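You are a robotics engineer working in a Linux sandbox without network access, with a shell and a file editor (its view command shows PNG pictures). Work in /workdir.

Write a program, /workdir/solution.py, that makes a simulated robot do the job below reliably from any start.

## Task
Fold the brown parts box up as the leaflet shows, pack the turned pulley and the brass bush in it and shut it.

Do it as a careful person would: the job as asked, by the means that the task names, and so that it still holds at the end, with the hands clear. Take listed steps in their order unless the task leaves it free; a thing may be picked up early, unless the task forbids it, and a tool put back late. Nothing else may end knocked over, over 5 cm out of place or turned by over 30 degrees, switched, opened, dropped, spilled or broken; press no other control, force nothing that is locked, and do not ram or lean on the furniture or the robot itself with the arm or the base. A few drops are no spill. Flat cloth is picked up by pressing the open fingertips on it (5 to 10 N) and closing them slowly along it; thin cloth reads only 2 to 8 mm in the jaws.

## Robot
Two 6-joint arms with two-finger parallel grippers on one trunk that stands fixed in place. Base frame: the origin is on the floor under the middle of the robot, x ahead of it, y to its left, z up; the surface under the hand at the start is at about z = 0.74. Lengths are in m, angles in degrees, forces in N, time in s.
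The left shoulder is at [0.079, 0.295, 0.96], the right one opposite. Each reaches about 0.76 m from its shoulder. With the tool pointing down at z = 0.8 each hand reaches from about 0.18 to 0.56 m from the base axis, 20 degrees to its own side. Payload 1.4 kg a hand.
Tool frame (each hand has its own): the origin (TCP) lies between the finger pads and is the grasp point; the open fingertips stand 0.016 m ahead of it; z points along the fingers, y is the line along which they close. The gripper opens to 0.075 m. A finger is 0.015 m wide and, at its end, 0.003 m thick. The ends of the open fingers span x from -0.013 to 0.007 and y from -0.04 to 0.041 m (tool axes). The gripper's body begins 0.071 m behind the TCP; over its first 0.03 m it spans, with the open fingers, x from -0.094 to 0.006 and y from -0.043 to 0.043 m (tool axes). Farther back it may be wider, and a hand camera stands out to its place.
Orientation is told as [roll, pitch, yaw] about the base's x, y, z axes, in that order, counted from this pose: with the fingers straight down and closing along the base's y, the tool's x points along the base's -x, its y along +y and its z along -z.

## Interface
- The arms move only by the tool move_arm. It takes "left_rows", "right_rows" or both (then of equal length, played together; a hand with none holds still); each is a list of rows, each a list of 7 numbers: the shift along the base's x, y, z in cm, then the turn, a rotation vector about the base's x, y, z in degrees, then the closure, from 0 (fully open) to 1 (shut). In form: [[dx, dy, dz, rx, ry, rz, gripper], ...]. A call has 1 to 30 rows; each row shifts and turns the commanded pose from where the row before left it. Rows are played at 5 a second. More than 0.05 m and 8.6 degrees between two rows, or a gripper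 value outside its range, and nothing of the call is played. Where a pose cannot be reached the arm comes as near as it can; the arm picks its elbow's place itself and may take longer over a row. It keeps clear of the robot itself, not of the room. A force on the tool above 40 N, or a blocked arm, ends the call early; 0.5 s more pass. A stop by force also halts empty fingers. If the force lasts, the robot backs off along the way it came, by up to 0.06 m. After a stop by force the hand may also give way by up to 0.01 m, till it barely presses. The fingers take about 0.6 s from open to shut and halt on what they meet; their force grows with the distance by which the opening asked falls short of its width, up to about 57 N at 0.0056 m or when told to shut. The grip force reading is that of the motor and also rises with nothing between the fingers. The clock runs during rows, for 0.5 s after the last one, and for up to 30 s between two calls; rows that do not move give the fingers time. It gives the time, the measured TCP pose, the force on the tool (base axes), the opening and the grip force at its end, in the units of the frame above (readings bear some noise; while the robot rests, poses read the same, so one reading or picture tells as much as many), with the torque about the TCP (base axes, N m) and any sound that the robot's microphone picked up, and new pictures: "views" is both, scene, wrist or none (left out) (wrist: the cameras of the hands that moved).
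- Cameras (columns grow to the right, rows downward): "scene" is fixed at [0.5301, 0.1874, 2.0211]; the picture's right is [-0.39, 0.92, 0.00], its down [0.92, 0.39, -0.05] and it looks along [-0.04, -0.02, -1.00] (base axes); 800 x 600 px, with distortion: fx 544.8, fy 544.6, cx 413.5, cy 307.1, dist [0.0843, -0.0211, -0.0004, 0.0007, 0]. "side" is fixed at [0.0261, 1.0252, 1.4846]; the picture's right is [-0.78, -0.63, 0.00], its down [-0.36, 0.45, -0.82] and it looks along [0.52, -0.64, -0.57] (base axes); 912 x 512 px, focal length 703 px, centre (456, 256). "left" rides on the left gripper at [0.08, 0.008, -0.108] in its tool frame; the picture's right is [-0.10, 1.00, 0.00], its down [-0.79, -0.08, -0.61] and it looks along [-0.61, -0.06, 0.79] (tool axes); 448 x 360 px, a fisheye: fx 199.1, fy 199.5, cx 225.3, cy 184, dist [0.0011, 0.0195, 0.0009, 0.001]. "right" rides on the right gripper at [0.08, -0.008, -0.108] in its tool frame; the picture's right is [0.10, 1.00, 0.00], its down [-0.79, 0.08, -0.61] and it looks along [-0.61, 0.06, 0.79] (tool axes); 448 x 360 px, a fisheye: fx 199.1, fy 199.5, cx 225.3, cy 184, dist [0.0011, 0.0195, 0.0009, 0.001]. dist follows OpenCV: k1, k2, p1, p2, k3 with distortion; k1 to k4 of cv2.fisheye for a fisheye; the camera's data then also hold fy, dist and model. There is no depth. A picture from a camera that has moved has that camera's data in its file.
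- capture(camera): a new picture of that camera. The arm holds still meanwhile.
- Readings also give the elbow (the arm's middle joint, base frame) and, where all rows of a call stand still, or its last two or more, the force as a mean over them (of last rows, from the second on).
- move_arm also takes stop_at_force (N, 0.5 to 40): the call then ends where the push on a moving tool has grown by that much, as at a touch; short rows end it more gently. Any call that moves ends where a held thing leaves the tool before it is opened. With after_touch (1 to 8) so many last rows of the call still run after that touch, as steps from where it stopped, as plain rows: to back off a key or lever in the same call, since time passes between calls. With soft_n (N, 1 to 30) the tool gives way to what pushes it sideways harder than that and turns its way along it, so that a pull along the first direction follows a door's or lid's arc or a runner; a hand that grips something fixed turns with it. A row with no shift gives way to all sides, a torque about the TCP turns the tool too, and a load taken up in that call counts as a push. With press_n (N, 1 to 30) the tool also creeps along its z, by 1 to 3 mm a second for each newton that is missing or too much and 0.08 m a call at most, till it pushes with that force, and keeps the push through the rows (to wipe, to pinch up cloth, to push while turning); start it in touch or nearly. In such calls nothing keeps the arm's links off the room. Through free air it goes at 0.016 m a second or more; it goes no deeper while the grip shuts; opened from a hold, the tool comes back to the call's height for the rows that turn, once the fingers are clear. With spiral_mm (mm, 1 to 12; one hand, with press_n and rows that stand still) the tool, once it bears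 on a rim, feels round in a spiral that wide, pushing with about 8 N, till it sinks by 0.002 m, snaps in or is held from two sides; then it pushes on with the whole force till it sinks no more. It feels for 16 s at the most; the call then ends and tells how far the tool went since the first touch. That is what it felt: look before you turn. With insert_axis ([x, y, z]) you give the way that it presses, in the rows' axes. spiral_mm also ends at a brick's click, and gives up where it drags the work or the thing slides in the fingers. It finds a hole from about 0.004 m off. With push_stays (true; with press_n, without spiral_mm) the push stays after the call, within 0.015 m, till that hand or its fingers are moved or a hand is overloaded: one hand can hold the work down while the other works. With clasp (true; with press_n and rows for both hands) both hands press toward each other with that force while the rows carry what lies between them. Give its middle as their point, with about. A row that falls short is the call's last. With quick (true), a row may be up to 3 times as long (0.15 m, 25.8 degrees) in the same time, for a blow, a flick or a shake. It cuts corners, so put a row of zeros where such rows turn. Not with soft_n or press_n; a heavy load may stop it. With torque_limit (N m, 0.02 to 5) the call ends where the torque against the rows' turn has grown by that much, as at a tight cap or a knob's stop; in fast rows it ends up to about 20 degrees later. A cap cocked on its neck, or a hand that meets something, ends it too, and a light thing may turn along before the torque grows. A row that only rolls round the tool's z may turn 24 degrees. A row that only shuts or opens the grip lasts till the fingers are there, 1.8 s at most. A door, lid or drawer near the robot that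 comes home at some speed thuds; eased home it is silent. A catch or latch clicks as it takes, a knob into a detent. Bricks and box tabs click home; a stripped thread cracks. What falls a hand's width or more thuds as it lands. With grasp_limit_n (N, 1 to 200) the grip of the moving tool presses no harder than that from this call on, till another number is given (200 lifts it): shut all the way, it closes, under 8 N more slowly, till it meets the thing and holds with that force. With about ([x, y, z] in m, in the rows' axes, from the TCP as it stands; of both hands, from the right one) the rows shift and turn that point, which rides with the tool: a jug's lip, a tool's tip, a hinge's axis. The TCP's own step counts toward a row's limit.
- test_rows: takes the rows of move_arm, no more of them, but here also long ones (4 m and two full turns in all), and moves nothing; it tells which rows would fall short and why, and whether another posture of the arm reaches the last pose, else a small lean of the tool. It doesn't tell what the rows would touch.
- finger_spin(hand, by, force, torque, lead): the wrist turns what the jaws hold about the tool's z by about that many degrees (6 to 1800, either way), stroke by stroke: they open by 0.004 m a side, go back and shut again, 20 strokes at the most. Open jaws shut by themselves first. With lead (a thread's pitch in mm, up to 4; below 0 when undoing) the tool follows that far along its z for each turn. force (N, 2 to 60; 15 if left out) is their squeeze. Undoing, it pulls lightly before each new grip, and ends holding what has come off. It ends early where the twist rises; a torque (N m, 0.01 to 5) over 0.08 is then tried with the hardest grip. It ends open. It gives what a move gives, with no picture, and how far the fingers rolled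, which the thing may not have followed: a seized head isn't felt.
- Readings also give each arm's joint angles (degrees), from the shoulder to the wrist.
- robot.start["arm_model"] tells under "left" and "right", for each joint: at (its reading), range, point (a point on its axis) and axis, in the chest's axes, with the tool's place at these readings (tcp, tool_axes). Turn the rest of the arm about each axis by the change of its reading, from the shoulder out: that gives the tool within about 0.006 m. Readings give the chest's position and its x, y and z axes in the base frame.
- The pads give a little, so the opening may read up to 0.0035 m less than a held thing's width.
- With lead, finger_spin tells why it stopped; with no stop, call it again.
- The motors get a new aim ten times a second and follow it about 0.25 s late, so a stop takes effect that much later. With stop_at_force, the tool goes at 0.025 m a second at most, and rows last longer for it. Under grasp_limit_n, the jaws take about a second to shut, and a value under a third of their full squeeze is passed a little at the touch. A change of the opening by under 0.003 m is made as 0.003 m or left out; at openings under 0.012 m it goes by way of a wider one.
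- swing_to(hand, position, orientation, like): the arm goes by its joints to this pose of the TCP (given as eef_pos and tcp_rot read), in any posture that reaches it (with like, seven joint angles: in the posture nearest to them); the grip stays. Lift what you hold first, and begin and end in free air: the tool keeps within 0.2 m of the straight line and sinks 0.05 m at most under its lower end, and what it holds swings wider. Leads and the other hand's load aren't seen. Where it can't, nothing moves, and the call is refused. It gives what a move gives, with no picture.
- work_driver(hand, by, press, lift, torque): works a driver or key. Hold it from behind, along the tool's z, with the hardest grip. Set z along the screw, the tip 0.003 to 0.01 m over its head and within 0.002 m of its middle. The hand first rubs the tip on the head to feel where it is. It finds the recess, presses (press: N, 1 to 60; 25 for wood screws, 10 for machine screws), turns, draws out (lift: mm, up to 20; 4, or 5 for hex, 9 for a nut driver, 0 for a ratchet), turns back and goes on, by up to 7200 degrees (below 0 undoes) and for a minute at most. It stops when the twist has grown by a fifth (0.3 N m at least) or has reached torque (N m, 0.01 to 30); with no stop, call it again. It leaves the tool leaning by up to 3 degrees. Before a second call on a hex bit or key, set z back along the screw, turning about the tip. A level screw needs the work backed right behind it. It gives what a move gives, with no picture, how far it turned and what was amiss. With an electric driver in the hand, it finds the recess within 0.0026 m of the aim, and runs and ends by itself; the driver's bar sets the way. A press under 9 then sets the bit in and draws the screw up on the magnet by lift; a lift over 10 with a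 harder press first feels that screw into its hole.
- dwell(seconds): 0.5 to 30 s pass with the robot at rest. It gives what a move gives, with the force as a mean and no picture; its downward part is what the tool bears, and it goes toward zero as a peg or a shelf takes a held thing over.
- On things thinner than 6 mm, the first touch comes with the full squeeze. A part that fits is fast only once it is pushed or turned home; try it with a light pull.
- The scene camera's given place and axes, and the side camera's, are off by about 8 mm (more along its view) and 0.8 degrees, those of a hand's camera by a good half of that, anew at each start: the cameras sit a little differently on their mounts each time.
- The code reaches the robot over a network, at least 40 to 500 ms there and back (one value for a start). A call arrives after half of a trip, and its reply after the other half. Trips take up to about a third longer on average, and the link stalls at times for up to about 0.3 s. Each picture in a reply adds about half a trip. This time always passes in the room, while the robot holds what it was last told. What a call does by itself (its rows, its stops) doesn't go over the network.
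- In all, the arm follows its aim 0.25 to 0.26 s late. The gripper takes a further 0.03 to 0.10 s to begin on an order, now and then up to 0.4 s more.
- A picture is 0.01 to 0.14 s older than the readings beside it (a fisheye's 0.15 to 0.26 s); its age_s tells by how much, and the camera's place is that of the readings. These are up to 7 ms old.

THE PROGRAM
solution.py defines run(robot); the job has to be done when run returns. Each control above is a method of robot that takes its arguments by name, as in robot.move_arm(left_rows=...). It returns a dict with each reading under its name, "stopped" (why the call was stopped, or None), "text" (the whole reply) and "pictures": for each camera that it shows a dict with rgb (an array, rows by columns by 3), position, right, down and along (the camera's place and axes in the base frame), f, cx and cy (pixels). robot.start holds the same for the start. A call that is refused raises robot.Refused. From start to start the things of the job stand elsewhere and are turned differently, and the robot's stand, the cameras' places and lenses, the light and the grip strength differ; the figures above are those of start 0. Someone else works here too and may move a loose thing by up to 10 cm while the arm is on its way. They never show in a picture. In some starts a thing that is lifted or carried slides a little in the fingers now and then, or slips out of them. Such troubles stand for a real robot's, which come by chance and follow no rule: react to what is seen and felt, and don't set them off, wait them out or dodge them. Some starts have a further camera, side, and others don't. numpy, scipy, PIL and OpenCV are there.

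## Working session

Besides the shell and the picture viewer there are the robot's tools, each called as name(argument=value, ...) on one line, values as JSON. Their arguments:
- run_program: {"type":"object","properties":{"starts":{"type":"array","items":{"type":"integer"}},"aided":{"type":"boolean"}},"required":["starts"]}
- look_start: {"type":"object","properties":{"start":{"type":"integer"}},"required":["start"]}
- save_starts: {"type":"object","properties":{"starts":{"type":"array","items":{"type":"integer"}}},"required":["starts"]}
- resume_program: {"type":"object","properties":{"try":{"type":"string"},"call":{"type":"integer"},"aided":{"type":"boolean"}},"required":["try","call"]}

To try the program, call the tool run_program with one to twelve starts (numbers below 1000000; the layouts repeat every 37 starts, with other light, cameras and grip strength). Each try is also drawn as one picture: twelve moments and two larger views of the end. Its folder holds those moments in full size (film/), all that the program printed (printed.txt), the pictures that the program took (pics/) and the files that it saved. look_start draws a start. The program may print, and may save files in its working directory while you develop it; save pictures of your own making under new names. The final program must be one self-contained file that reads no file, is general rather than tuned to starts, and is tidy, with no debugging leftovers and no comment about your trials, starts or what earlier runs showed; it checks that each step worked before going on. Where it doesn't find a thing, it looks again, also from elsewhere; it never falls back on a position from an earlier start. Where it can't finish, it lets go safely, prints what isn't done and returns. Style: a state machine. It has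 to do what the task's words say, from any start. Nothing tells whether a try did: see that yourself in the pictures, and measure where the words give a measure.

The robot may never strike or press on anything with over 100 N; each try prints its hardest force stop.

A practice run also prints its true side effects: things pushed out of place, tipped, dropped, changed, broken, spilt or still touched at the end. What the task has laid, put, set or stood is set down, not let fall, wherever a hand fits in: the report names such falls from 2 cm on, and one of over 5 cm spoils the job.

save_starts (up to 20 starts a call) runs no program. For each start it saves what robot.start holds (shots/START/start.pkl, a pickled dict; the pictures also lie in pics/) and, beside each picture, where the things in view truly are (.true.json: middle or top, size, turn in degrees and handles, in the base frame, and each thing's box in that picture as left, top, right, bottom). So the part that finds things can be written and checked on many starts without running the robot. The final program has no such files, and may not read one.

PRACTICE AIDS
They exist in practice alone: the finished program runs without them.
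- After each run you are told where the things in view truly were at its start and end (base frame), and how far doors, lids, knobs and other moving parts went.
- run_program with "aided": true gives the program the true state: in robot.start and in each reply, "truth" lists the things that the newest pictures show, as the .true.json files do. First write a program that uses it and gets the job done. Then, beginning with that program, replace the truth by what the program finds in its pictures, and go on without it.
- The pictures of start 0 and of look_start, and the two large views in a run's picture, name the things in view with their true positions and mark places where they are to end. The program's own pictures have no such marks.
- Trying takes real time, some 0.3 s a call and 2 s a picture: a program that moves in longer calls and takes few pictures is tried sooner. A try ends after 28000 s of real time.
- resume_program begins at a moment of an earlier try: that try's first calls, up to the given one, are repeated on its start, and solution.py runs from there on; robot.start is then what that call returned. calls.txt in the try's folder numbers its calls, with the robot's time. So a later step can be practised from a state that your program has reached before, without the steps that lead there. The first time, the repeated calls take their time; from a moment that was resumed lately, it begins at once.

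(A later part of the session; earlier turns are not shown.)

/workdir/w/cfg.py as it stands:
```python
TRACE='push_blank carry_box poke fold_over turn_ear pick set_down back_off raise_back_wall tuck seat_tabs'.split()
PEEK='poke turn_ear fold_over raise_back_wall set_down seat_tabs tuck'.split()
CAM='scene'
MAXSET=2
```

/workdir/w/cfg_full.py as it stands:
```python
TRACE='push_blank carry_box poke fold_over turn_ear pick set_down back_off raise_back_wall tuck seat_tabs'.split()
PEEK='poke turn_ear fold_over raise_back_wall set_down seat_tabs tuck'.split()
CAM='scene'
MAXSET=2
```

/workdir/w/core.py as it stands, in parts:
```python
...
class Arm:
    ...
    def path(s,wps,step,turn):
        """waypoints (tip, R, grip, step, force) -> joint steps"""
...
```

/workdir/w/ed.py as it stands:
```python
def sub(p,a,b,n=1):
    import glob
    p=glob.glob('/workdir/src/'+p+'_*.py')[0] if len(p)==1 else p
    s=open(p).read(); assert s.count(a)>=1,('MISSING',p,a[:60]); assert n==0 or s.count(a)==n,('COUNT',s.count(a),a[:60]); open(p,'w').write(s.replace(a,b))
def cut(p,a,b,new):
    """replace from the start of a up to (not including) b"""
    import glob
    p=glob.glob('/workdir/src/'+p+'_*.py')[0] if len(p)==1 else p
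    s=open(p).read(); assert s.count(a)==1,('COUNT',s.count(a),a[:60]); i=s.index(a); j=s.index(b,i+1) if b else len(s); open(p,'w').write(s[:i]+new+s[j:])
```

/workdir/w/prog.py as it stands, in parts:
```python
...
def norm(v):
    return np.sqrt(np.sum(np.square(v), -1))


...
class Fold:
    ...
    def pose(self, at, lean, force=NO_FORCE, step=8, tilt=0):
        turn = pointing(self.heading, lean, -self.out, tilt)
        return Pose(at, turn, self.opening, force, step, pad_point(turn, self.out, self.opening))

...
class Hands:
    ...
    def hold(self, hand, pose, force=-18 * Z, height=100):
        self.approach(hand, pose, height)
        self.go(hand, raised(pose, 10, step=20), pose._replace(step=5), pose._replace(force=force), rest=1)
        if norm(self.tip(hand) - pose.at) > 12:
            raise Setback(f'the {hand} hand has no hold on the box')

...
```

run_program(starts=[0,3,7], aided=true)

```text
start 0: the program ran to its end; ended at 918 s after 400 calls; force stops 0; side effects: pk box lid is still touched; picture: runs/080_start0/film.png
truly, at the start (base frame, m): brown parts box middle [0.43, 0.181, 0.741], turned -91.0 degrees; turned pulley middle [0.38, -0.016, 0.748], turned 135.0 degrees; brown parts box inside top [0.432, 0.181, 0.743], turned -91.0 degrees; brass bush middle [0.573, -0.073, 0.749], turned -154.0 degrees; brown parts box front wall middle [0.34, 0.182, 0.741], turned to -0.0 degrees (shut 90.0, open 0.0); brown parts box wall top middle [0.307, 0.182, 0.741], turned to -0.0 degrees (shut 90.0, open 0.0); brown parts box inner wall middle [0.275, 0.183, 0.741], turned to -0.0 degrees (shut 90.0, open 0.0); brown parts box left front ear middle [0.344, 0.302, 0.741], turned to -0.0 degrees (shut 90.0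, open 0.0); brown parts box left side middle [0.432, 0.301, 0.741], turned to -0.0 degrees (shut 90.0, open 0.0); brown parts box right front ear middle [0.341, 0.061, 0.741], turned to -0.0 degrees (shut 90.0, open 0.0); brown parts box right side middle [0.429, 0.06, 0.741], turned to -0.0 degrees (shut 90.0, open 0.0); brown parts box back wall middle [0.521, 0.179, 0.741], turned to -0.0 degrees (shut 90.0, open 0.0); brown parts box left back ear middle [0.52, 0.3, 0.741], turned to 0.0 degrees (shut 90.0, open 0.0); brown parts box right back ear middle [0.516, 0.059, 0.741], turned to 0.0 degrees (shut 90.0, open 0.0); brown parts box lid middle [0.607, 0.178, 0.741], turned to -0.0 degrees (shut 90.0, open 0.0); brown parts box left lid wing middle [0.611, 0.286, 0.741], turned to 0.0 degrees (shut 90.0, open 0.0)
truly, at the end (base frame, m): brown parts box middle [0.279, 0.001, 0.742], turned -90.0 degrees; turned pulley middle [0.385, -0.372, 0.748], turned 32.0 degrees; brown parts box inside top [0.281, 0.001, 0.743], turned -90.0 degrees; brass bush middle [0.567, -0.345, 0.749], turned 174.0 degrees; brown parts box lid middle [0.456, 0.0, 0.741], turned to 0.1 degrees (shut 90.0, open 0.0); brown parts box left lid wing middle [0.459, 0.082, 0.762], turned to 102.5 degrees (shut 90.0, open 0.0); brown parts box back wall middle [0.37, 0.0, 0.741], turned to -0.1 degrees (shut 90.0, open 0.0); brown parts box lid flap middle [0.536, -0.001, 0.741], turned to 0.1 degrees (shut 90.0, open 0.0); brown parts box left back ear middle [0.339, 0.063, 0.771], turned to 87.7 degrees (shut 90.0, open 0.0); brown parts box right lid wing middle [0.458, -0.108, 0.742], turned to 0.4 degrees (shut 90.0, open 0.0); brown parts box right back ear middle [0.341, -0.062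, 0.771], turned to 82.7 degrees (shut 90.0, open 0.0); brown parts box left side middle [0.28, 0.093, 0.771], turned to 88.7 degrees (shut 90.0, open 0.0); brown parts box right side middle [0.279, -0.091, 0.771], turned to 90.1 degrees (shut 90.0, open 0.0); brown parts box inner wall middle [0.225, 0.001, 0.772], turned to 99.1 degrees (shut 90.0, open 0.0); brown parts box left front ear middle [0.221, 0.064, 0.771], turned to 89.6 degrees (shut 90.0, open 0.0); brown parts box front wall middle [0.218, 0.001, 0.771], turned to 89.6 degrees (shut 90.0, open 0.0)
truly, parts that move: brown parts box front wall turns from 90 (shut) to 0 (open) degrees: -0 at the start, -1.5 to 90.8 on the way, 89.6 at the end; brown parts box wall top turns from 90 (shut) to 0 (open) degrees: -0 at the start, -0 to 98 on the way, 80.1 at the end; brown parts box inner wall turns from 90 (shut) to 0 (open) degrees: -0 at the start, -0 to 109 on the way, 99.1 at the end; brown parts box left front ear turns from 90 (shut) to 0 (open) degrees: -0 at the start, -30 to 139.3 on the way, 89.6 at the end; brown parts box left side turns from 90 (shut) to 0 (open) degrees: -0 at the start, -0 to 147.5 on the way, 88.7 at the end; brown parts box right front ear turns from 90 (shut) to 0 (open) degrees: -0 at the start, -47.4 to 139.4 on the way, 89.6 at the end; brown parts box right side turns from 90 (shut) to 0 (open) degrees: -0 at the start, -0 to 152 on the way, 90.1 at the end; brown parts box back wall turns from 90 (shut) to 0 (open) degrees: -0 at the start, -1.1 to 1.7 on the way, -0.1 at the end
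clear: the part slipped out of the fingers
wings: the left hand has no hold on the box
The box is folded, packed and shut.

start 3: the program ran to its end; ended at 879 s after 369 calls; force stops 0; side effects: pk box lid is still touched; picture: runs/080_start3/film.png
truly, at the start (base frame, m): brown parts box middle [0.392, 0.066, 0.741], turned -69.0 degrees; turned pulley middle [0.317, -0.143, 0.748], turned -82.0 degrees; brown parts box inside top [0.394, 0.067, 0.743], turned -69.0 degrees; brass bush middle [0.52, -0.128, 0.749], turned -174.0 degrees; brown parts box left front ear middle [0.267, 0.146, 0.741], turned to -0.0 degrees (shut 90.0, open 0.0); brown parts box left side middle [0.348, 0.178, 0.741], turned to -0.0 degrees (shut 90.0, open 0.0); brown parts box front wall middle [0.308, 0.033, 0.741], turned to -0.0 degrees (shut 90.0, open 0.0); brown parts box wall top middle [0.277, 0.021, 0.741], turned to -0.0 degrees (shut 90.0, open 0.0); brown parts box right front ear middle [0.354, -0.078, 0.741], turned to -0.0 degrees (shut 90.0, open 0.0); brown parts box left back ear middle [0.43, 0.21, 0.741], turned to 0.0 degrees (shut 90.0, open 0.0); brown parts box inner wall middle [0.248, 0.01, 0.741], turned to -0.0 degrees (shut 90.0, open 0.0); brown parts box back wall middle [0.477, 0.099, 0.741], turned to -0.0 degrees (shut 90.0, open 0.0); brown parts box right side middle [0.436, -0.046, 0.741], turned to -0.0 degrees (shut 90.0, open 0.0); brown parts box left lid wing middle [0.52, 0.232, 0.741], turned to 0.0 degrees (shut 90.0, open 0.0); brown parts box lid middle [0.556, 0.13, 0.741], turned to -0.0 degrees (shut 90.0, open 0.0); brown parts box right back ear middle [0.518, -0.014, 0.741], turned to 0.0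 degrees (shut 90.0, open 0.0)
truly, at the end (base frame, m): brown parts box middle [0.285, -0.002, 0.742], turned -90.0 degrees; turned pulley middle [0.326, -0.371, 0.748], turned -153.0 degrees; brown parts box inside top [0.287, -0.002, 0.743], turned -90.0 degrees; brass bush middle [0.553, -0.342, 0.749], turned -174.0 degrees; brown parts box lid middle [0.462, -0.002, 0.741], turned to 0.1 degrees (shut 90.0, open 0.0); brown parts box right lid wing middle [0.465, -0.11, 0.742], turned to 0.4 degrees (shut 90.0, open 0.0); brown parts box back wall middle [0.376, -0.002, 0.741], turned to -0.1 degrees (shut 90.0, open 0.0); brown parts box lid flap middle [0.543, -0.002, 0.741], turned to 0.1 degrees (shut 90.0, open 0.0); brown parts box right back ear middle [0.345, -0.064, 0.77], turned to 86.6 degrees (shut 90.0, open 0.0); brown parts box left lid wing middle [0.464, 0.106, 0.742], turned to 0.4 degrees (shut 90.0, open 0.0); brown parts box left back ear middle [0.345, 0.06, 0.771], turned to 87.8 degrees (shut 90.0, open 0.0); brown parts box right side middle [0.286, -0.093, 0.771], turned to 90.1 degrees (shut 90.0, open 0.0); brown parts box left side middle [0.285, 0.09, 0.771], turned to 89.5 degrees (shut 90.0, open 0.0); brown parts box inner wall middle [0.231, -0.002, 0.772], turned to 98.6 degrees (shut 90.0, open 0.0); brown parts box right front ear middle [0.227, -0.064, 0.77], turned to 89.6 degrees (shut 90.0, open 0.0); brown parts box front wall middle [0.224, -0.002, 0.771], turned to 89.6 degrees (shut 90.0, open 0.0)
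truly, parts that move: brown parts box left front ear turns from 90 (shut) to 0 (open) degrees: -0 at the start, -25 to 139.7 on the way, 89.6 at the end; brown parts box left side turns from 90 (shut) to 0 (open) degrees: -0 at the start, -0 to 145.5 on the way, 89.5 at the end; brown parts box front wall turns from 90 (shut) to 0 (open) degrees: -0 at the start, -0.3 to 90.6 on the way, 89.6 at the end; brown parts box wall top turns from 90 (shut) to 0 (open) degrees: -0 at the start, -0 to 98.5 on the way, 80.6 at the end; brown parts box right front ear turns from 90 (shut) to 0 (open) degrees: -0 at the start, -27.9 to 139.2 on the way, 89.6 at the end; brown parts box left back ear turns from 90 (shut) to 0 (open) degrees: 0 at the start, -25 to 148.4 on the way, 87.8 at the end; brown parts box inner wall turns from 90 (shut) to 0 (open) degrees: -0 at the start, -0 to 110.1 on the way, 98.6 at the end; brown parts box back wall turns from 90 (shut) to 0 (open) degrees: -0 at the start, -1.9 to 0.1 on the way, -0.1 at the end
wings: the right hand has no hold on the box
wings: the right hand has no hold on the box
The box is folded, packed and shut.

start 7: the program ran to its end; ended at 943 s after 361 calls; force stops 0; side effects: pk box lid is still touched; picture: runs/080_start7/film.png
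truly, at the start (base frame, m): brown parts box middle [0.441, 0.125, 0.741], turned -125.0 degrees; turned pulley middle [0.348, -0.205, 0.748], turned -179.0 degrees; brown parts box inside top [0.442, 0.124, 0.743], turned -125.0 degrees; brass bush middle [0.485, -0.154, 0.749], turned -35.0 degrees; brown parts box front wall middle [0.367, 0.177, 0.741], turned to -0.0 degrees (shut 90.0, open 0.0); brown parts box wall top middle [0.341, 0.196, 0.741], turned to -0.0 degrees (shut 90.0, open 0.0); brown parts box inner wall middle [0.315, 0.215, 0.741], turned to -0.0 degrees (shut 90.0, open 0.0); brown parts box right front ear middle [0.3, 0.077, 0.741], turned to -0.0 degrees (shut 90.0, open 0.0); brown parts box left front ear middle [0.439, 0.274, 0.741], turned to -0.0 degrees (shut 90.0, open 0.0); brown parts box right side middle [0.371, 0.026, 0.741], turned to -0.0 degrees (shut 90.0, open 0.0); brown parts box left side middle [0.511, 0.223, 0.741], turned to -0.0 degrees (shut 90.0, open 0.0); brown parts box back wall middle [0.515, 0.072, 0.741], turned to -0.0 degrees (shut 90.0, open 0.0); brown parts box right back ear middle [0.443, -0.024, 0.741], turned to 0.0 degrees (shut 90.0, open 0.0); brown parts box left back ear middle [0.582, 0.173, 0.741], turned to 0.0 degrees (shut 90.0, open 0.0); brown parts box lid middle [0.585, 0.023, 0.741], turned to -0.0 degrees (shut 90.0, open 0.0); brown parts box right lid wing middle [0.525, -0.067, 0.741], turned to 0.0 degrees (shut 90.0, open 0.0)
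truly, at the end (base frame, m): brown parts box middle [0.281, -0.002, 0.742], turned -89.0 degrees; turned pulley middle [0.338, -0.367, 0.748], turned 149.0 degrees; brown parts box inside top [0.283, -0.002, 0.743], turned -89.0 degrees; brass bush middle [0.556, -0.338, 0.749], turned -59.0 degrees; brown parts box lid middle [0.457, 0.0, 0.741], turned to 0.1 degrees (shut 90.0, open 0.0); brown parts box right lid wing middle [0.461, -0.108, 0.742], turned to 0.4 degrees (shut 90.0, open 0.0); brown parts box back wall middle [0.372, -0.001, 0.741], turned to -0.1 degrees (shut 90.0, open 0.0); brown parts box lid flap middle [0.538, 0.001, 0.741], turned to 0.1 degrees (shut 90.0, open 0.0); brown parts box right back ear middle [0.344, -0.064, 0.771], turned to 82.9 degrees (shut 90.0, open 0.0); brown parts box left lid wing middle [0.459, 0.108, 0.742], turned to 0.4 degrees (shut 90.0, open 0.0); brown parts box left back ear middle [0.34, 0.06, 0.77], turned to 87.9 degrees (shut 90.0, open 0.0); brown parts box right side middle [0.282, -0.094, 0.771], turned to 89.8 degrees (shut 90.0, open 0.0); brown parts box left side middle [0.28, 0.089, 0.771], turned to 90.2 degrees (shut 90.0, open 0.0); brown parts box inner wall middle [0.226, -0.003, 0.772], turned to 98.9 degrees (shut 90.0, open 0.0); brown parts box right front ear middle [0.223, -0.065, 0.771], turned to 89.6 degrees (shut 90.0, open 0.0); brown parts box front wall middle [0.219, -0.003, 0.771], turned to 89.6 degrees (shut 90.0, open 0.0)
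truly, parts that move: brown parts box front wall turns from 90 (shut) to 0 (open) degrees: -0 at the start, -1.1 to 90 on the way, 89.6 at the end; brown parts box wall top turns from 90 (shut) to 0 (open) degrees: -0 at the start, -0 to 97.8 on the way, 80.3 at the end; brown parts box inner wall turns from 90 (shut) to 0 (open) degrees: -0 at the start, -0 to 110.3 on the way, 98.9 at the end; brown parts box right front ear turns from 90 (shut) to 0 (open) degrees: -0 at the start, -31.4 to 139.8 on the way, 89.6 at the end; brown parts box left front ear turns from 90 (shut) to 0 (open) degrees: -0 at the start, -28.7 to 139.1 on the way, 89.6 at the end; brown parts box right side turns from 90 (shut) to 0 (open) degrees: -0 at the start, -0 to 147.8 on the way, 89.8 at the end; brown parts box left side turns from 90 (shut) to 0 (open) degrees: -0 at the start, -0 to 147.2 on the way, 90.2 at the end; brown parts box back wall turns from 90 (shut) to 0 (open) degrees: -0 at the start, -2.4 to 0.9 on the way, -0.1 at the end
wings: the right hand has no hold on the box
wings: the right hand has no hold on the box
The box is folded, packed and shut.
```

```bash
cd /workdir && w/sm 3; for s in 0 3 7; do D=runs/080_start$s w/oo 16; done
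```

```text
080_start0 last wings push 2 carry 3 seat 1 FAIL 2 400 917.9 real 524 s cpu 55 s
    56 clear STOPPED stopped in row 2 (right hand): the held thing left the tool; the commanded pose is now the measured one 
    56 clear SETBACK the part slipped out of the fingers @ clear:1703 put_aside:1595 set_down:1581 move:873 play:855 >p[385.0 -372.0 8.0] b[570.0 -75.0 9.0]
    70 clear STOPPED stopped in row 1 (right hand): the held thing left the tool; the commanded pose is now the measured one 
    329 roll STOPPED stopped in row 4 (right hand): the held thing left the tool; the commanded pose is now the measured one 
    389 wings SETBACK the left hand has no hold on the box @ wings:1820 fold_over:1465 hold:1383 >
    399 wings SETBACK the left hand has no hold on the box @ wings:1820 fold_over:1465 hold:1383 >
080_start3 last wings push 2 carry 3 seat 1 FAIL 0 369 879.2 real 493 s cpu 52 s
    301 roll STOPPED stopped in row 1 (right hand): the held thing left the tool; the commanded pose is now the measured one 
    303 roll STOPPED stopped in row 1 (right hand): the held thing left the tool; the commanded pose is now the measured one 
    304 roll STOPPED stopped in row 1 (right hand): the held thing left the tool; the commanded pose is now the measured one 
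    310 roll STOPPED stopped in row 4 (right hand): the held thing left the tool; the commanded pose is now the measured one 
    312 roll STOPPED stopped in row 3 (right hand): the held thing left the tool; the commanded pose is now the measured one 
    314 roll STOPPED stopped in row 4 (right hand): the held thing left the tool; the commanded pose is now the measured one 
    348 wings SETBACK the right hand has no hold on the box @ wings:1820 fold_over:1465 hold:1383 >[288.0 -2.0 -89.5]
    358 wings SETBACK the right hand has no hold on the box @ wings:1820 fold_over:1465 hold:1383 >
    368 wings SETBACK the right hand has no hold on the box @ wings:1820 fold_over:1465 hold:1383 >[285.0 -2.0 -90.0]
080_start7 last wings push 1 carry 3 seat 1 FAIL 0 361 942.7 real 520 s cpu 50 s
    294 roll STOPPED stopped in row 1 (right hand): the held thing left the tool; the commanded pose is now the measured one 
    296 roll STOPPED stopped in row 1 (right hand): the held thing left the tool; the commanded pose is now the measured one 
    298 roll STOPPED stopped in row 1 (right hand): the held thing left the tool; the commanded pose is now the measured one 
    340 wings SETBACK the right hand has no hold on the box @ wings:1820 fold_over:1465 hold:1383 >[283.0 -2.0 -89.1] rs90
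    350 wings SETBACK the right hand has no hold on the box @ wings:1820 fold_over:1465 hold:1383 >
    360 wings SETBACK the right hand has no hold on the box @ wings:1820 fold_over:1465 hold:1383 >[281.0 -2.0 -89.3]
== runs/080_start0
326 seat_tabs
329 STOPPED stopped in row 4 (right hand): the held thing left the tool; the commanded pose is now the measured one
343 TEXT heard: click, click > seat_tabs lfe90 rfe90 rbe83 fw90 wt80 iw99
351 locate v72 r OK m149 c0.00 [357.4 -56.6 0.4] mv [1.3 -0.5 0.6] err [7.4 3.4 1.0] | fw89 wt82 iw98 | T fw90 wt80 iw99
351 ===== wings
351 carry_box [285.0 0.0 -90.0]
361 fold_over left left wing
367 poke left left wing 28 14 > poke [280.0 1.0 -90.4] rs90 lw28
384 locate v77 r OK m104 c0.00 [288.7 0.1 -89.2] mv [0.5 -1.5 0.3] err [8.7 -0.9 1.4] | lw98 | T lw102 > fold_over lw102
385 fold_over right right wing
389 SETBACK the left hand has no hold on the box @ enter:1632 wings:1820 fold_over:1465 hold:1383 > setback 
390 back_off
395 ===== wings
395 fold_over right right wing
399 SETBACK the left hand has no hold on the box @ enter:1632 wings:1820 fold_over:1465 hold:1383 > setback 
400 END setbacks {'clear': 1, 'wings': 1} real 524 s cpu 55 s

11:49
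== runs/080_start3
314 STOPPED stopped in row 4 (right hand): the held thing left the tool; the commanded pose is now the measured one
326 TEXT heard: click, click > seat_tabs [357.0 -60.0 -0.3] ls90 lfe90 rfe90 rbe87 fw90 wt81 iw99
334 locate v65 r OK m155 c0.00 [353.9 -56.5 -0.4] mv [-1.4 1.0 0.2] err [-3.1 3.5 -0.0] | fw89 wt82 iw98 | T fw90 wt81 iw99
334 ===== wings
334 carry_box [285.0 0.0 -90.0]
344 fold_over left left wing
348 SETBACK the right hand has no hold on the box @ enter:1632 wings:1820 fold_over:1465 hold:1383 > setback [288.0 -2.0 -89.5] 
349 back_off
354 ===== wings
354 fold_over left left wing
358 SETBACK the right hand has no hold on the box @ enter:1632 wings:1820 fold_over:1465 hold:1383 > setback 
359 back_off
364 ===== wings
364 fold_over left left wing
368 SETBACK the right hand has no hold on the box @ enter:1632 wings:1820 fold_over:1465 hold:1383 > setback [285.0 -2.0 -90.0] 
369 END setbacks {'wings': 2} real 493 s cpu 52 s

11:49
== runs/080_start7
300 seat_tabs
318 TEXT heard: click, click > seat_tabs ls90 lfe90 rfe90 rbe83 fw90 wt80 iw99
326 locate v64 r OK m144 c0.01 [355.1 -56.7 -0.2] mv [-0.3 -0.2 0.2] err [1.1 -1.7 -0.0] | fw89 wt82 iw98 | T fw90 wt80 iw99
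326 ===== wings
326 carry_box [285.0 0.0 -90.0]
336 fold_over left left wing
340 SETBACK the right hand has no hold on the box @ enter:1632 wings:1820 fold_over:1465 hold:1383 > setback [283.0 -2.0 -89.1] rs90
341 back_off
346 ===== wings
346 fold_over left left wing
350 SETBACK the right hand has no hold on the box @ enter:1632 wings:1820 fold_over:1465 hold:1383 > setback 
351 back_off
356 ===== wings
356 fold_over left left wing
360 SETBACK the right hand has no hold on the box @ enter:1632 wings:1820 fold_over:1465 hold:1383 > setback [281.0 -2.0 -89.3] 
361 END setbacks {'wings': 2} real 520 s cpu 50 s

11:49
```

```bash
cd /workdir && cat src/e_rig.py src/b_arm.py
```

```text
# ---------------------------------------------------------------- moving

def raised(pose, height, **changes):
    return pose._replace(at=pose.at + height * Z, force=NO_FORCE, **changes)


def shifted(pose, *shift):
    return pose._replace(at=pose.at + shift)


def azimuth(arm, at):
    return atan2(at[..., 1] - arm.root[1], at[..., 0] - arm.root[0])


def outward(arm, at, tilt=0, spin=0, lean=0, opening=None):
    """A world pose in which the hand faces away from its shoulder, or is spun or leant from there."""
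    heading = azimuth(arm, at)
    ahead, aside = about_z(heading).T[:2]
    turn = rotation(cross(ahead, Z) * tilt) @ pointing(heading + spin, lean, aside)
    return Pose(at, turn, opening)


class Rig:
    """Plays the moves of both arms and finds free ways for them."""

    def __init__(self, robot, room):
        self.robot, self.room = robot, room
        self.arms = {hand: Arm(hand, robot.start) for hand in HANDS}
        self.carrying, self.heard, self.slack = False, '', set()
        self.clutter = np.empty((0, 3))

    def take(self, reply):
        for arm in self.arms.values():
            arm.read(reply)
        self.heard += ''.join(line for line in reply['text'].splitlines() if line.startswith('heard'))
        if reply.get('stopped'):
            self.slack = set(HANDS)
            for arm in self.arms.values():
                arm.forget_command()
        return reply

    def play(self, hand, steps, rest=0, resumes=4, **options):
        """Sends steps as rows. A hand whose command a stop has reset takes up its last aim again."""
        arm, steps = self.arms[hand], steps + steps[-1:] * rest
        hands, self.slack = self.slack | {hand}, set()
        rows, origins = {name: [] for name in hands}, []
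        for number, step in enumerate(steps):
            moves = {name: self.arms[name].row(step if name == hand else self.arms[name].aim) for name in hands}
            parts = int(max(max(norm(move[:3]) / 4.9, norm(move[3:]) / 8.5) for move in moves.values())) + 1
            origins += [number] * parts
            for name, move in moves.items():
                grip = float(np.clip(1 - self.arms[name].aim.opening / FULL_OPENING, 0, 1))
                rows[name] += [[*map(float, move / parts), grip]] * parts
        for first in range(0, len(origins), 30):
            chunk = {name + '_rows': rows[name][first:first + 30] for name in hands}
            reply = self.take(self.robot.move_arm(**chunk, views='none', **options))
            if reply['stopped']:
                nearest = min(origins[first:first + 30], key=lambda number: norm(steps[number].joints - arm.joints))
                arm.aim = steps[nearest]
                if 'held thing' in reply['stopped'] and self.carrying:
                    raise Dropped('the part slipped out of the fingers')
                if 'held thing' not in reply['stopped'] or not resumes:
                    raise Setback(reply['stopped'])
                return self.play(hand, steps[nearest:], 0, resumes - 1, **options)
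            if 'out of reach' in reply['text']:
                self.resync(hand)
                raise Setback(f'the {hand} arm fell short')

    def resync(self, hand):
        """Makes the robot's command and this program's record of it agree again."""
        arm = self.arms[hand]
        position, R = arm.reading[0] + TABLE_TOP, arm.reading[1] @ DOWN
        angles = atan2(R[2, 1], R[2, 2]), atan2(-R[2, 0], np.hypot(*R[:2, 0])), atan2(R[1, 0], R[0, 0])
        arm.forget_command()
        arm.aim = arm.aim._replace(joints=arm.joints, force=NO_FORCE)
        self.take(self.robot.swing_to(hand=hand, position=(position / 1e3).tolist(), orientation=list(map(float, angles))))

    def move(self, hand, poses, rest=0, **options):
        self.play(hand, self.arms[hand].steps(poses), rest, **options)

    def wait(self, seconds):
        self.take(self.robot.dwell(seconds=seconds))

    def picture(self, camera):
        return self.robot.capture(camera=camera)['pictures'][camera]

    def margin(self, hand, tcp, R):
        """How many mm TCP poses are from the arm's limits, the trunk and the leaflet; and the balls round the arm."""
        _, balls, margin = self.arms[hand].posture(tcp, R)
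        return np.minimum(margin, self.room.gap(balls) - 10), balls

    def margin_of(self, hand, pose):
        return self.margin(hand, pose.at - pose.turn @ pose.point, pose.turn)[0]

    def partner_balls(self, hand):
        partner = self.arms[other(hand)]
        return partner.unfold(*partner.true(partner.aim.joints)[:2])[1]

    def apart(self, hand, pose):
        balls = self.margin(hand, pose.at - pose.turn @ pose.point, pose.turn)[1]
        return gap_between(balls, self.partner_balls(hand))

    def clearance(self, hand, way):
        """The least distance to the other arm, the room and the clutter at each of these joint angles."""
        tcp, R = map(np.array, zip(*(self.arms[hand].true(joints)[:2] for joints in way)))
        margin, balls = self.margin(hand, tcp, R)
        apart = gap_between(balls, self.partner_balls(hand))
        tips = np.stack([tcp + R @ (TIP + (0, y, 0)) for y in (-38, 0, 38)], 1)
        lowest = np.concatenate([tips, balls[:, 1:9], balls[:, 10:12]], 1)
        floor = lowest[..., 2].min(1) - 10
        if len(self.clutter):
            floor = np.minimum(floor, norm(lowest[:, :, None] - self.clutter).min((1, 2)) - 15)
        return np.minimum(np.minimum(margin + 10, apart), floor)

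    def fly(self, hand, pose, rest=0):
        """Goes to a world pose in free air: up, across by the joints, and down."""
        arm = self.arms[hand]
        start, end = arm.aim.joints, arm.joints_for(pose)
        enough = min(25, *self.clearance(hand, [start, end]) - 4)
        best = -np.inf, None
        for vias in self.detours(arm, arm.aimed(pose.point), pose, start, end):
            stops = [start, *vias, end]
            way = [a + (b - a) * part for a, b in zip(stops, stops[1:]) if abs(b - a).max() > .01
                   for part in np.linspace(0, 1, int(abs(b - a).max() / 6) + 2)[1:]] or [end]
            best = max(best, (self.clearance(hand, way).min(), way), key=lambda entry: entry[0])
            if best[0] >= enough:
                break
        if best[0] < min(enough, 5):
            raise NoWay(f'the {hand} hand finds no free way')
        openings = [arm.aim.opening] * (len(best[1]) // 3) + [arm.aim.opening if pose.opening is None else pose.opening]
        self.play(hand, [Step(joints, openings[min(k, len(openings) - 1)], NO_FORCE, pose.point)
                         for k, joints in enumerate(best[1])], rest)

    def detours(self, arm, here, there, start, end):
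        """Lists of joint angles to pass on the way, the shortest first."""
        def joints(pose, near=None):
            return [arm.joints_for(pose, near)] if arm.posture(pose.at - pose.turn @ pose.point, pose.turn)[2] > 0 else []

        yield []
        spin = np.eye(6)[5] * (end[5] - start[5])
        for height in 110, 170, 240, 310:
            up, down = (joints(raised(pose, max(0, height - pose.at[2])), near) or [near]
                        for pose, near in ((here, start), (there, end)))
            yield from (up + down, up + [up[0] + spin] + down, up + [down[0] - spin] + down)
            for x, share in product((270, 340), (.5, 1, 0)):
                at = vec(x, here.at[1] + share * (there.at[1] - here.at[1]), height + 30)
                yield up + joints(outward(arm, at, 10)) + down

    def park(self, hand):
        """Takes a hand to its own side, as far from the work as the leaflet allows."""
        def merit(pose):
            away = norm((self.clutter - pose.at)[:, :2]).min(initial=200)
            return min(self.margin_of(hand, pose), 40) + .15 * away - .05 * pose.at[2] - .02 * abs(pose.at[1])

        side = 1 if hand == 'left' else -1
        self.fly(hand, max((outward(self.arms[hand], vec(x, side * y, z), opening=0) for z in (170, 290)
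                            for x, y in ((290, 300), (250, 350), (240, 420), (200, 490))), key=merit))


# ---------------------------------------------------------------- the arms

DOWN = np.diag([-1., 1, -1])
FULL_OPENING = 75.2
TIP = vec(-2, 0, 16)
NO_FORCE = np.zeros(3)

# A waypoint: the tool's `point` goes to `at` in steps of `step` and exerts `force` there.
Pose = namedtuple('Pose', 'at turn opening force step point', defaults=(None, NO_FORCE, 30, TIP))
Step = namedtuple('Step', 'joints opening force point')

# Balls (x, y, z, radius) round the hand's outermost parts in the tool frame, then the radii of wrist and forearm.
HAND_BALLS = np.array([
    (-2, 0, 8, 6), (-37, 10, -43, 5), (-37, -10, -43, 5), (6, 66, -72, 6), (6, -66, -72, 6), (-87, 56, -66, 10),
    (-87, -56, -66, 10), (-48, 43, -90, 7), (-48, -43, -90, 7), (-45, 0, -155, 32), (93, 0, -126, 9),
    (37, 0, -123, 6), (-45, 0, -175, 34), (-97, 0, -112, 6)], float)
RADII = np.r_[HAND_BALLS[:, 3], 35, 50, 25, 25, 25]
TRUNK_FRONT, TRUNK_TOP = 158, 149


def pointing(heading, lean=0, toward=X, tilt=0):
    """Fingers down, the camera behind them as seen along `heading`; then they are swung by `lean` toward a
    direction and by `tilt` toward the heading."""
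    ahead = vec(cos(heading), sin(heading))
    return rotation(cross(ahead, Z) * tilt) @ rotation(cross(toward, Z) * lean) @ about_z(heading) @ DOWN


def pad_point(turn, toward, opening):
    """The lowest corner of the pad of the finger that lies in that direction, in the tool frame."""
    return TIP + vec(5 * np.clip(-turn[2, 0] / .1, 0, 1), np.sign(turn[:, 1] @ toward) * opening / 2)


def in_world(place, pose):
    R = about_z(place[2])
    return pose._replace(at=R @ pose.at + vec(*place[:2]), turn=R @ pose.turn, force=R @ pose.force)


def stated_camera(picture):
    axes = nearest_rotation([picture[axis] for axis in ('right', 'down', 'along')]).T
    return np.array(picture['position']) * 1e3 - TABLE_TOP, axes


class Arm:
    """One arm: its kinematics with calibrated errors, and what it was last told."""

    # Joint offsets 6, sag 3, backlash 6, camera turn 3 and shift 3, mount tilt 2 and shift 3, link lengths 2.
    ERROR_SPREAD = np.r_[1, 1, 1, 2, 2, 2, .1, .15, .6, [.1] * 6, [.45] * 3, 2, 2, 4, .6, .6, 2, 2, 2, 1.5, 1.5]
    USUAL_ERRORS = np.r_[[0] * 6, .03, 0, .4, -.15, -.05, -.03, -.06, -.1, -.08, [0] * 13]
    STIFFNESS = np.radians([80e3, 80e3, 80e3, 10e3, 10e3, 10e3])
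    FRICTION_LAG = np.array([.35, 1.2, .8, .75, .75, .62])
    DROOP = np.array([.1, .15, .1, 0, 0, .1])
    JOINTS = [0, 1, 3, 4, 5, 6]
    SHOULDER, UPPER_ARM, FOREARM, WRIST, WRIST_IN_TOOL = 20, 264, 252, 74, vec(-44, 0, -167)

    def __init__(self, hand, start):
        model = start['arm_model'][hand]
        chest = np.array(start['chest position']) * 1e3 - TABLE_TOP
        self.hand = hand
        self.zero = np.array(model['at'])[self.JOINTS]
        self.low, self.high = np.array(model['range'])[self.JOINTS].T
        self.points = np.array(model['point'])[self.JOINTS] * 1e3 + chest
        self.axes = np.array(model['axis'])[self.JOINTS]
        self.axes /= norm(self.axes)[:, None]
        self.tcp = np.array(model['tcp']) * 1e3 + chest, nearest_rotation(np.transpose(model['tool_axes']))
        self.root = vec(*self.points[0, :2], self.points[1, 2])
        self.zero_angles = self.unfold(*self.tcp)[0]
        self.signs = np.sign([self.unfold(*self.chain(self.zero + nudge)[:2])[0] @ nudge - self.zero_angles @ nudge
                              for nudge in np.eye(6)])
        self.errors = self.USUAL_ERRORS.copy()
        self.joints, self.backlash = self.zero.copy(), np.zeros(6)
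        self.read(start)
        self.aim = Step(self.joints, FULL_OPENING, NO_FORCE, TIP)
        self.forget_command()
        (eye, axes), (position, R) = stated_camera(start['pictures'][hand]), self.reading
        self.mount = R.T @ (eye - position), R.T @ axes

    def chain(self, joints):
        """Nominal TCP position and orientation, with the joints' axes and points."""
        R, shift, axes, points = np.eye(3), np.zeros(3), np.empty((6, 3)), np.empty((6, 3))
        for i in range(6):
            axes[i], points[i] = R @ self.axes[i], R @ self.points[i] + shift
            R = R @ rotation(self.axes[i] * (joints[i] - self.zero[i]))
            shift = points[i] - R @ self.points[i]
        return R @ self.tcp[0] + shift, R @ self.tcp[1], axes, points

    def true(self, joints, backlash=0, errors=None):
        """The same with the calibrated errors."""
        errors = self.errors if errors is None else errors
        _, R, axes, points = self.chain(joints)
        centres = np.array([points[1:3].mean(0), points[2:4].mean(0), points[4], points[5] + 20 * R[:, 2]])
        weights = np.array([11.8, 9.8, 4.4, 10.8])
        bend = errors[:6] + errors[9:15] * backlash
        for i in 1, 2, 3:
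            bend[i] += errors[5 + i] * axes[i] @ cross(Z, weights[i - 1:] @ (centres[i - 1:] - points[i])) / 1e3
        tcp, R, axes, points = self.chain(joints + bend)
        tcp = tcp + errors[26:] / (self.UPPER_ARM, self.FOREARM) @ np.diff(points[1:4], axis=0)
        tilt = rotation(vec(*errors[21:23]))
        return tilt @ (tcp - points[0]) + points[0] + errors[23:26], tilt @ R, axes, points

    def camera(self, joints, backlash, errors=None):
        errors = self.errors if errors is None else errors
        tcp, R = self.true(joints, backlash, errors)[:2]
        return tcp + R @ (self.mount[0] + errors[18:21]), R @ self.mount[1] @ rotation(errors[15:18])

    def solve(self, tcp, R, joints, model, rounds=40):
        """Joint angles near the given ones for a TCP pose, and by how much they miss it."""
        for _ in range(rounds):
            now, R_now, axes, points = model(joints)
            miss = np.r_[tcp - now, 200 * np.radians(turn_of(R @ R_now.T))]
            if norm(miss) < .03:
                break
            J = np.hstack([cross(axes, now - points), 200 * axes]).T
            change = np.degrees(J.T @ np.linalg.solve(J @ J.T + 20 * np.eye(6), miss))
            joints = np.clip(joints + change * min(1, 23 / abs(change).max()), self.low + 1.2, self.high - 1.2)
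        return joints, norm(miss)

    def unfold(self, tcp, R):
        """Closed-form posture for TCP poses (..., 3): its angles, the balls round the arm and the reach to spare."""
        along = R[..., 2]
        wrist = tcp + R @ self.WRIST_IN_TOOL
        azimuth = atan2(wrist[..., 1] - self.root[1], wrist[..., 0] - self.root[0])
        outward, sideways = about_z(azimuth)[..., 0], about_z(azimuth)[..., 1]
        pitch = atan2(dot(along, outward), -along[..., 2])
        forward = outward * cos(pitch)[..., None] + Z * sin(pitch)[..., None]
        link = cross(forward, -sideways)
        knuckle, shoulder = wrist - self.WRIST * link, self.root + self.SHOULDER * outward
        line = knuckle - shoulder
        a, b, c = self.UPPER_ARM, self.FOREARM, np.clip(norm(line), 30, self.UPPER_ARM + self.FOREARM - .1)
        slope = atan2(line[..., 2], dot(line, outward))
        upper = slope + np.degrees(np.arccos((a * a + c * c - b * b) / (2 * a * c)))
        lower = slope - np.degrees(np.arccos((b * b + c * c - a * a) / (2 * b * c)))
        angles = np.stack([azimuth, upper, upper - lower, lower - pitch,
                           atan2(dot(along, sideways), dot(along, link)),
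                           atan2(dot(R[..., 1], forward), -dot(R[..., 0], forward))], -1)
        forearm = b * (outward * cos(lower)[..., None] + Z * sin(lower)[..., None])
        arm = [knuckle + 70 * link + 68 * forward, knuckle + 8 * link + 4 * forward,
               *(knuckle - part * forearm for part in (.15, .3, .5))]
        hand = tcp[..., None, :] + HAND_BALLS[:, :3] @ R.swapaxes(-1, -2)
        return angles, np.concatenate([hand, np.stack(arm, -2)], -2), a + b - norm(line)

    def posture(self, tcp, R):
        """Joint angles for TCP poses, the balls round the arm, and how many mm it is from its limits and the trunk."""
        angles, balls, spare = self.unfold(tcp, R)
        joints = self.zero + self.signs * (angles - self.zero_angles) - self.errors[:6]
        slack = np.minimum(joints - self.low, self.high - joints).min(-1)
        trunk = np.hypot(np.maximum(balls[..., 0] - TRUNK_FRONT, 0), np.maximum(balls[..., 2] - TRUNK_TOP, 0))
        trunk += np.minimum(np.maximum(balls[..., 0] - TRUNK_FRONT, balls[..., 2] - TRUNK_TOP), 0)
        return joints, balls, np.minimum(np.minimum(spare, 3 * (slack - 2)), (trunk - RADII).min(-1) - 6)

    def joints_for(self, pose, near=None):
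        tcp = pose.at - pose.turn @ pose.point
        near = np.clip(self.posture(tcp, pose.turn)[0], self.low, self.high) if near is None else near
        joints, miss = self.solve(tcp, pose.turn, near, self.true)
        if miss > 6:
            raise NoWay(f'the {self.hand} hand cannot reach {np.rint(pose.at)}')
        return joints

    def read(self, reply):
        roll, pitch, yaw = reply[self.hand + '_tcp_rot']
        self.reading = (np.array(reply[self.hand + '_eef_pos']) * 1e3 - TABLE_TOP,
                        rotation(Z * yaw) @ rotation(Y * pitch) @ rotation(X * roll) @ DOWN)
        joints = np.array(reply[self.hand + '_joint angles'])[self.JOINTS]
        finer = self.solve(*self.reading, joints, self.chain, 5)[0]
        joints = finer if abs(finer - joints).max() < 1.2 else joints
        self.backlash = np.clip(self.backlash + (joints - self.joints) / .25, -1, 1)
        self.joints, self.opening = joints, reply[self.hand + '_opening'] * 1e3

    def forget_command(self):
        """The robot counts the next rows from where the arm is."""
        self.command, self.heading_on = self.reading, np.zeros(6)

    def measured(self, point=TIP):
        tcp, R = self.true(self.joints, self.backlash)[:2]
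        return Pose(tcp + R @ point, R, self.opening, point=point)

    def aimed(self, point=TIP):
        tcp, R = self.true(self.aim.joints)[:2]
        return Pose(tcp + R @ point, R, self.aim.opening, point=point)

    def steps(self, poses, last=None):
        """Straight moves through world poses, cut into steps of one row each."""
        last, steps = last or self.aim, []
        for pose in poses:
            tcp, R = self.true(last.joints)[:2]
            at, turn, force, opening = tcp + R @ pose.point, turn_of(pose.turn @ R.T), last.force, pose.opening
            count = np.ceil(max(norm(pose.at - at) / pose.step, norm(turn) / 7.5, norm(pose.force - force) / 4, 1) - .01)
            for part in np.arange(1, count + 1) / count:
                between = pose._replace(at=at + (pose.at - at) * part, turn=rotation(turn * part) @ R)
                last = Step(self.joints_for(between, last.joints), last.opening if opening is None else opening,
                            force + (pose.force - force) * part, pose.point)
                steps.append(last)
        return steps

    def row(self, step):
        """The shift (cm) and turn for a step; the command leads it by what friction and the force take."""
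        self.heading_on = np.clip(self.heading_on + (step.joints - self.aim.joints) / .1, -1, 1)
        self.aim = step
        tcp, R, axes, points = self.chain(step.joints)
        torque = cross(axes, tcp + R @ step.point - points) @ step.force
        lead = self.heading_on * self.FRICTION_LAG - self.DROOP + torque / self.STIFFNESS
        before, self.command = self.command, self.chain(step.joints + lead)[:2]
        return np.r_[(self.command[0] - before[0]) / 10, turn_of(self.command[1] @ before[1].T)]


def gap_between(balls, other_balls):
    """The least distance between two arms."""
    return (norm(balls[..., :, None, :] - other_balls[..., None, :, :]) - RADII[:, None] - RADII).min((-1, -2))
```

```bash
cd /workdir && ls runs/080_start3/s_3[34]* && cat w/cfg_full.py > w/cfg.py && cat >> w/cfg.py <<'E'
MAXSET=0
RESUME='/workdir/runs/080_start3/s_344.pkl'
GO=('wings',)
ROT=True
STOP='flap'
E
grep -n "^ *34[0-9] " runs/080_start3/out.txt; sed -n 343,350p runs/080_start3/calls.txt | cut -c1-200
```

```text
runs/080_start3/s_334.pkl
runs/080_start3/s_337.pkl
runs/080_start3/s_344.pkl
runs/080_start3/s_347.pkl
114: 344  827.7  locate v67 r OK  m150 c0.00 [286.6 2.2 -89.3] mv [1.6 2.2 0.7] err [-1.4 4.2 0.2]
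115: 344  827.7 fold_over left left wing
116: 347  833.3  locate v68 r OK  m116 c0.01 [286.7 0.6 -89.0] mv [0.0 -1.5 0.3] err [-1.3 2.6 0.4]
117: 348  837.8 SETBACK the right hand has no hold on the box @ enter:1632 wings:1820 fold_over:1465 hold:1383
118: 349  837.8 TRUE setback [288.0 -2.0 -89.5]  
119: 349  837.8 back_off
343 827.7 s move_arm
344 827.8 s capture
345 830.2 s move_arm
346 833.3 s move_arm
347 833.4 s capture
348 837.8 s move_arm
349 838.0 s capture
350 839.5 s move_arm
```

resume_program(try="080_start3", call=344, aided=true)

```text
start 3: the program ran to its end; ended at 843 s after 5 calls; force stops 0; side effects: pk box lid is still touched; picture: runs/081_start3/film.png
truly, at the start (base frame, m): brown parts box middle [0.392, 0.066, 0.741], turned -69.0 degrees; turned pulley middle [0.317, -0.143, 0.748], turned -82.0 degrees; brown parts box inside top [0.394, 0.067, 0.743], turned -69.0 degrees; brass bush middle [0.52, -0.128, 0.749], turned -174.0 degrees; brown parts box left front ear middle [0.267, 0.146, 0.741], turned to -0.0 degrees (shut 90.0, open 0.0); brown parts box left side middle [0.348, 0.178, 0.741], turned to -0.0 degrees (shut 90.0, open 0.0); brown parts box front wall middle [0.308, 0.033, 0.741], turned to -0.0 degrees (shut 90.0, open 0.0); brown parts box wall top middle [0.277, 0.021, 0.741], turned to -0.0 degrees (shut 90.0, open 0.0); brown parts box right front ear middle [0.354, -0.078, 0.741], turned to -0.0 degrees (shut 90.0, open 0.0); brown parts box left back ear middle [0.43, 0.21, 0.741], turned to 0.0 degrees (shut 90.0, open 0.0); brown parts box inner wall middle [0.248, 0.01, 0.741], turned to -0.0 degrees (shut 90.0, open 0.0); brown parts box back wall middle [0.477, 0.099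, 0.741], turned to -0.0 degrees (shut 90.0, open 0.0); brown parts box right side middle [0.436, -0.046, 0.741], turned to -0.0 degrees (shut 90.0, open 0.0); brown parts box left lid wing middle [0.52, 0.232, 0.741], turned to 0.0 degrees (shut 90.0, open 0.0); brown parts box lid middle [0.556, 0.13, 0.741], turned to -0.0 degrees (shut 90.0, open 0.0); brown parts box right back ear middle [0.518, -0.014, 0.741], turned to 0.0 degrees (shut 90.0, open 0.0)
truly, at the end (base frame, m): brown parts box middle [0.289, -0.001, 0.742], turned -89.0 degrees; turned pulley middle [0.326, -0.371, 0.748], turned -153.0 degrees; brown parts box inside top [0.29, -0.001, 0.743], turned -89.0 degrees; brass bush middle [0.553, -0.342, 0.749], turned -174.0 degrees; brown parts box lid middle [0.465, 0.0, 0.741], turned to 0.1 degrees (shut 90.0, open 0.0); brown parts box right lid wing middle [0.469, -0.107, 0.742], turned to 0.4 degrees (shut 90.0, open 0.0); brown parts box back wall middle [0.379, 0.0, 0.741], turned to -0.1 degrees (shut 90.0, open 0.0); brown parts box lid flap middle [0.546, 0.001, 0.741], turned to 0.1 degrees (shut 90.0, open 0.0); brown parts box right back ear middle [0.349, -0.063, 0.77], turned to 86.6 degrees (shut 90.0, open 0.0); brown parts box left lid wing middle [0.467, 0.108, 0.742], turned to 0.4 degrees (shut 90.0, open 0.0); brown parts box left back ear middle [0.347, 0.062, 0.771], turned to 87.8 degrees (shut 90.0, open 0.0); brown parts box right side middle [0.289, -0.093, 0.771], turned to 90.1 degrees (shut 90.0, open 0.0); brown parts box left side middle [0.288, 0.09, 0.771], turned to 89.6 degrees (shut 90.0, open 0.0); brown parts box inner wall middle [0.234, -0.002, 0.772], turned to 98.6 degrees (shut 90.0, open 0.0);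 brown parts box right front ear middle [0.231, -0.064, 0.77], turned to 89.6 degrees (shut 90.0, open 0.0); brown parts box front wall middle [0.227, -0.002, 0.771], turned to 89.6 degrees (shut 90.0, open 0.0)
truly, parts that move: brown parts box left front ear turns from 90 (shut) to 0 (open) degrees: -0 at the start, -25 to 139.7 on the way, 89.6 at the end; brown parts box left side turns from 90 (shut) to 0 (open) degrees: -0 at the start, -0 to 145.5 on the way, 89.6 at the end; brown parts box front wall turns from 90 (shut) to 0 (open) degrees: -0 at the start, -0.3 to 90.6 on the way, 89.6 at the end; brown parts box wall top turns from 90 (shut) to 0 (open) degrees: -0 at the start, -0 to 98.5 on the way, 80.6 at the end; brown parts box right front ear turns from 90 (shut) to 0 (open) degrees: -0 at the start, -27.9 to 139.2 on the way, 89.6 at the end; brown parts box left back ear turns from 90 (shut) to 0 (open) degrees: 0 at the start, -25 to 148.4 on the way, 87.8 at the end; brown parts box inner wall turns from 90 (shut) to 0 (open) degrees: -0 at the start, -0 to 110.1 on the way, 98.6 at the end; brown parts box back wall turns from 90 (shut) to 0 (open) degrees: -0 at the start, -1.9 to 0.1 on the way, -0.1 at the end
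The box is folded, packed and shut.
```

```bash
cd /workdir && cat runs/081_start3/out.txt; grep -h " go r" runs/079*/out.txt | head -3
```

```text
 344  827.8 ===== wings
 344  827.8 fold_over left left wing
 347  837.9  locate v1 r OK  m120 c0.01 [287.2 0.7 -89.0] mv [0.6 -1.5 0.3] err [-0.8 2.7 0.4]
 348  842.3   go r [25.0 180.0 3.0] miss [6.5 -8.9 -8.0] rot [-1.9 -0.8 -0.1] op 0.0 /41 F [4.0 -0.5 27.6]
 348  842.3 SETBACK the right hand has no hold on the box @ enter:1632 wings:1820 fold_over:1465 hold:1383
 349  842.3 TRUE setback [289.0 -1.0 -89.5]  ls90 rs90 rfe90 lbe88 rbe87 fw90 iw99
 349  842.3 END setbacks {} real 10 s cpu 6 s
 444 1000.9   go r [0.0 152.0 3.0] miss [0.1 -2.6 -3.7] rot [-1.2 0.1 -0.5] op 0.0 /43 F [-2.7 -5.5 27.0]
```

```bash
cd /workdir && python3 - <<'E'
import sys; sys.path.insert(0,'w')
from ed import *
sub('h',"if norm(self.tip(hand) - pose.at) > 12:","if norm((self.tip(hand) - pose.at) * (.5, .5, 1)) > 14:")
E
./build; cat w/cfg_full.py > w/cfg.py && cat >> w/cfg.py <<'E'
MAXSET=3
RESUME='/workdir/runs/080_start3/s_344.pkl'
E
```

```text
(no output)
```

resume_program(try="080_start3", call=344, aided=true)

```text
start 3: the program ran to its end; ended at 1175 s after 139 calls; force stops 0; side effects: none; picture: runs/082_start3/film.png
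truly, at the start (base frame, m): brown parts box middle [0.392, 0.066, 0.741], turned -69.0 degrees; turned pulley middle [0.317, -0.143, 0.748], turned -82.0 degrees; brown parts box inside top [0.394, 0.067, 0.743], turned -69.0 degrees; brass bush middle [0.52, -0.128, 0.749], turned -174.0 degrees; brown parts box left front ear middle [0.267, 0.146, 0.741], turned to -0.0 degrees (shut 90.0, open 0.0); brown parts box left side middle [0.348, 0.178, 0.741], turned to -0.0 degrees (shut 90.0, open 0.0); brown parts box front wall middle [0.308, 0.033, 0.741], turned to -0.0 degrees (shut 90.0, open 0.0); brown parts box wall top middle [0.277, 0.021, 0.741], turned to -0.0 degrees (shut 90.0, open 0.0); brown parts box right front ear middle [0.354, -0.078, 0.741], turned to -0.0 degrees (shut 90.0, open 0.0); brown parts box left back ear middle [0.43, 0.21, 0.741], turned to 0.0 degrees (shut 90.0, open 0.0); brown parts box inner wall middle [0.248, 0.01, 0.741], turned to -0.0 degrees (shut 90.0, open 0.0); brown parts box back wall middle [0.477, 0.099, 0.741], turned to -0.0 degrees (shut 90.0, open 0.0); brown parts box right side middle [0.436, -0.046, 0.741], turned to -0.0 degrees (shut 90.0, open 0.0); brown parts box left lid wing middle [0.52, 0.232, 0.741], turned to 0.0 degrees (shut 90.0, open 0.0); brown parts box lid middle [0.556, 0.13, 0.741], turned to -0.0 degrees (shut 90.0, open 0.0); brown parts box right back ear middle [0.518, -0.014, 0.741], turned to 0.0 degrees (shut 90.0, open 0.0)
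truly, at the end (base frame, m): brown parts box middle [0.289, -0.001, 0.742], turned -90.0 degrees; turned pulley middle [0.326, -0.371, 0.748], turned -153.0 degrees; brown parts box inside top [0.291, -0.001, 0.743], turned -90.0 degrees; brass bush middle [0.553, -0.342, 0.749], turned -174.0 degrees; brown parts box lid middle [0.465, 0.0, 0.741], turned to 0.1 degrees (shut 90.0, open 0.0); brown parts box left lid wing middle [0.468, 0.083, 0.762], turned to 102.6 degrees (shut 90.0, open 0.0); brown parts box lid flap middle [0.546, 0.001, 0.742], turned to 0.1 degrees (shut 90.0, open 0.0); brown parts box back wall middle [0.38, 0.0, 0.742], turned to -0.1 degrees (shut 90.0, open 0.0); brown parts box right lid wing middle [0.469, -0.107, 0.742], turned to 1.3 degrees (shut 90.0, open 0.0); brown parts box right back ear middle [0.35, -0.063, 0.771], turned to 86.4 degrees (shut 90.0, open 0.0); brown parts box left back ear middle [0.348, 0.062, 0.771], turned to 87.6 degrees (shut 90.0, open 0.0); brown parts box right side middle [0.29, -0.093, 0.771], turned to 89.9 degrees (shut 90.0, open 0.0); brown parts box left side middle [0.288, 0.091, 0.771], turned to 89.3 degrees (shut 90.0, open 0.0); brown parts box wall top middle [0.231, -0.001, 0.8], turned to 80.7 degrees (shut 90.0, open 0.0); brown parts box inner wall middle [0.234, -0.001, 0.772], turned to 98.5 degrees (shut 90.0, open 0.0); brown parts box front wall middle [0.227, -0.001, 0.771], turned to 89.6 degrees (shut 90.0, open 0.0)
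truly, parts that move: brown parts box left front ear turns from 90 (shut) to 0 (open) degrees: -0 at the start, -0 to 89.6 on the way, 89.6 at the end; brown parts box left side turns from 90 (shut) to 0 (open) degrees: -0 at the start, -0 to 89.6 on the way, 89.3 at the end; brown parts box front wall turns from 90 (shut) to 0 (open) degrees: -0 at the start, -0 to 89.6 on the way, 89.6 at the end; brown parts box wall top turns from 90 (shut) to 0 (open) degrees: -0 at the start, -0 to 80.7 on the way, 80.7 at the end; brown parts box right front ear turns from 90 (shut) to 0 (open) degrees: -0 at the start, -0 to -0 on the way, -0 at the end; brown parts box left back ear turns from 90 (shut) to 0 (open) degrees: 0 at the start, 0 to 87.8 on the way, 87.6 at the end; brown parts box inner wall turns from 90 (shut) to 0 (open) degrees: -0 at the start, -0 to 98.6 on the way, 98.5 at the end; brown parts box back wall turns from 90 (shut) to 0 (open) degrees: -0 at the start, -0.1 to -0 on the way, -0.1 at the end
wings: the left wing does not stand
wings: the left wing does not stand
wings: the left wing does not stand
The box is folded, packed and shut.
```

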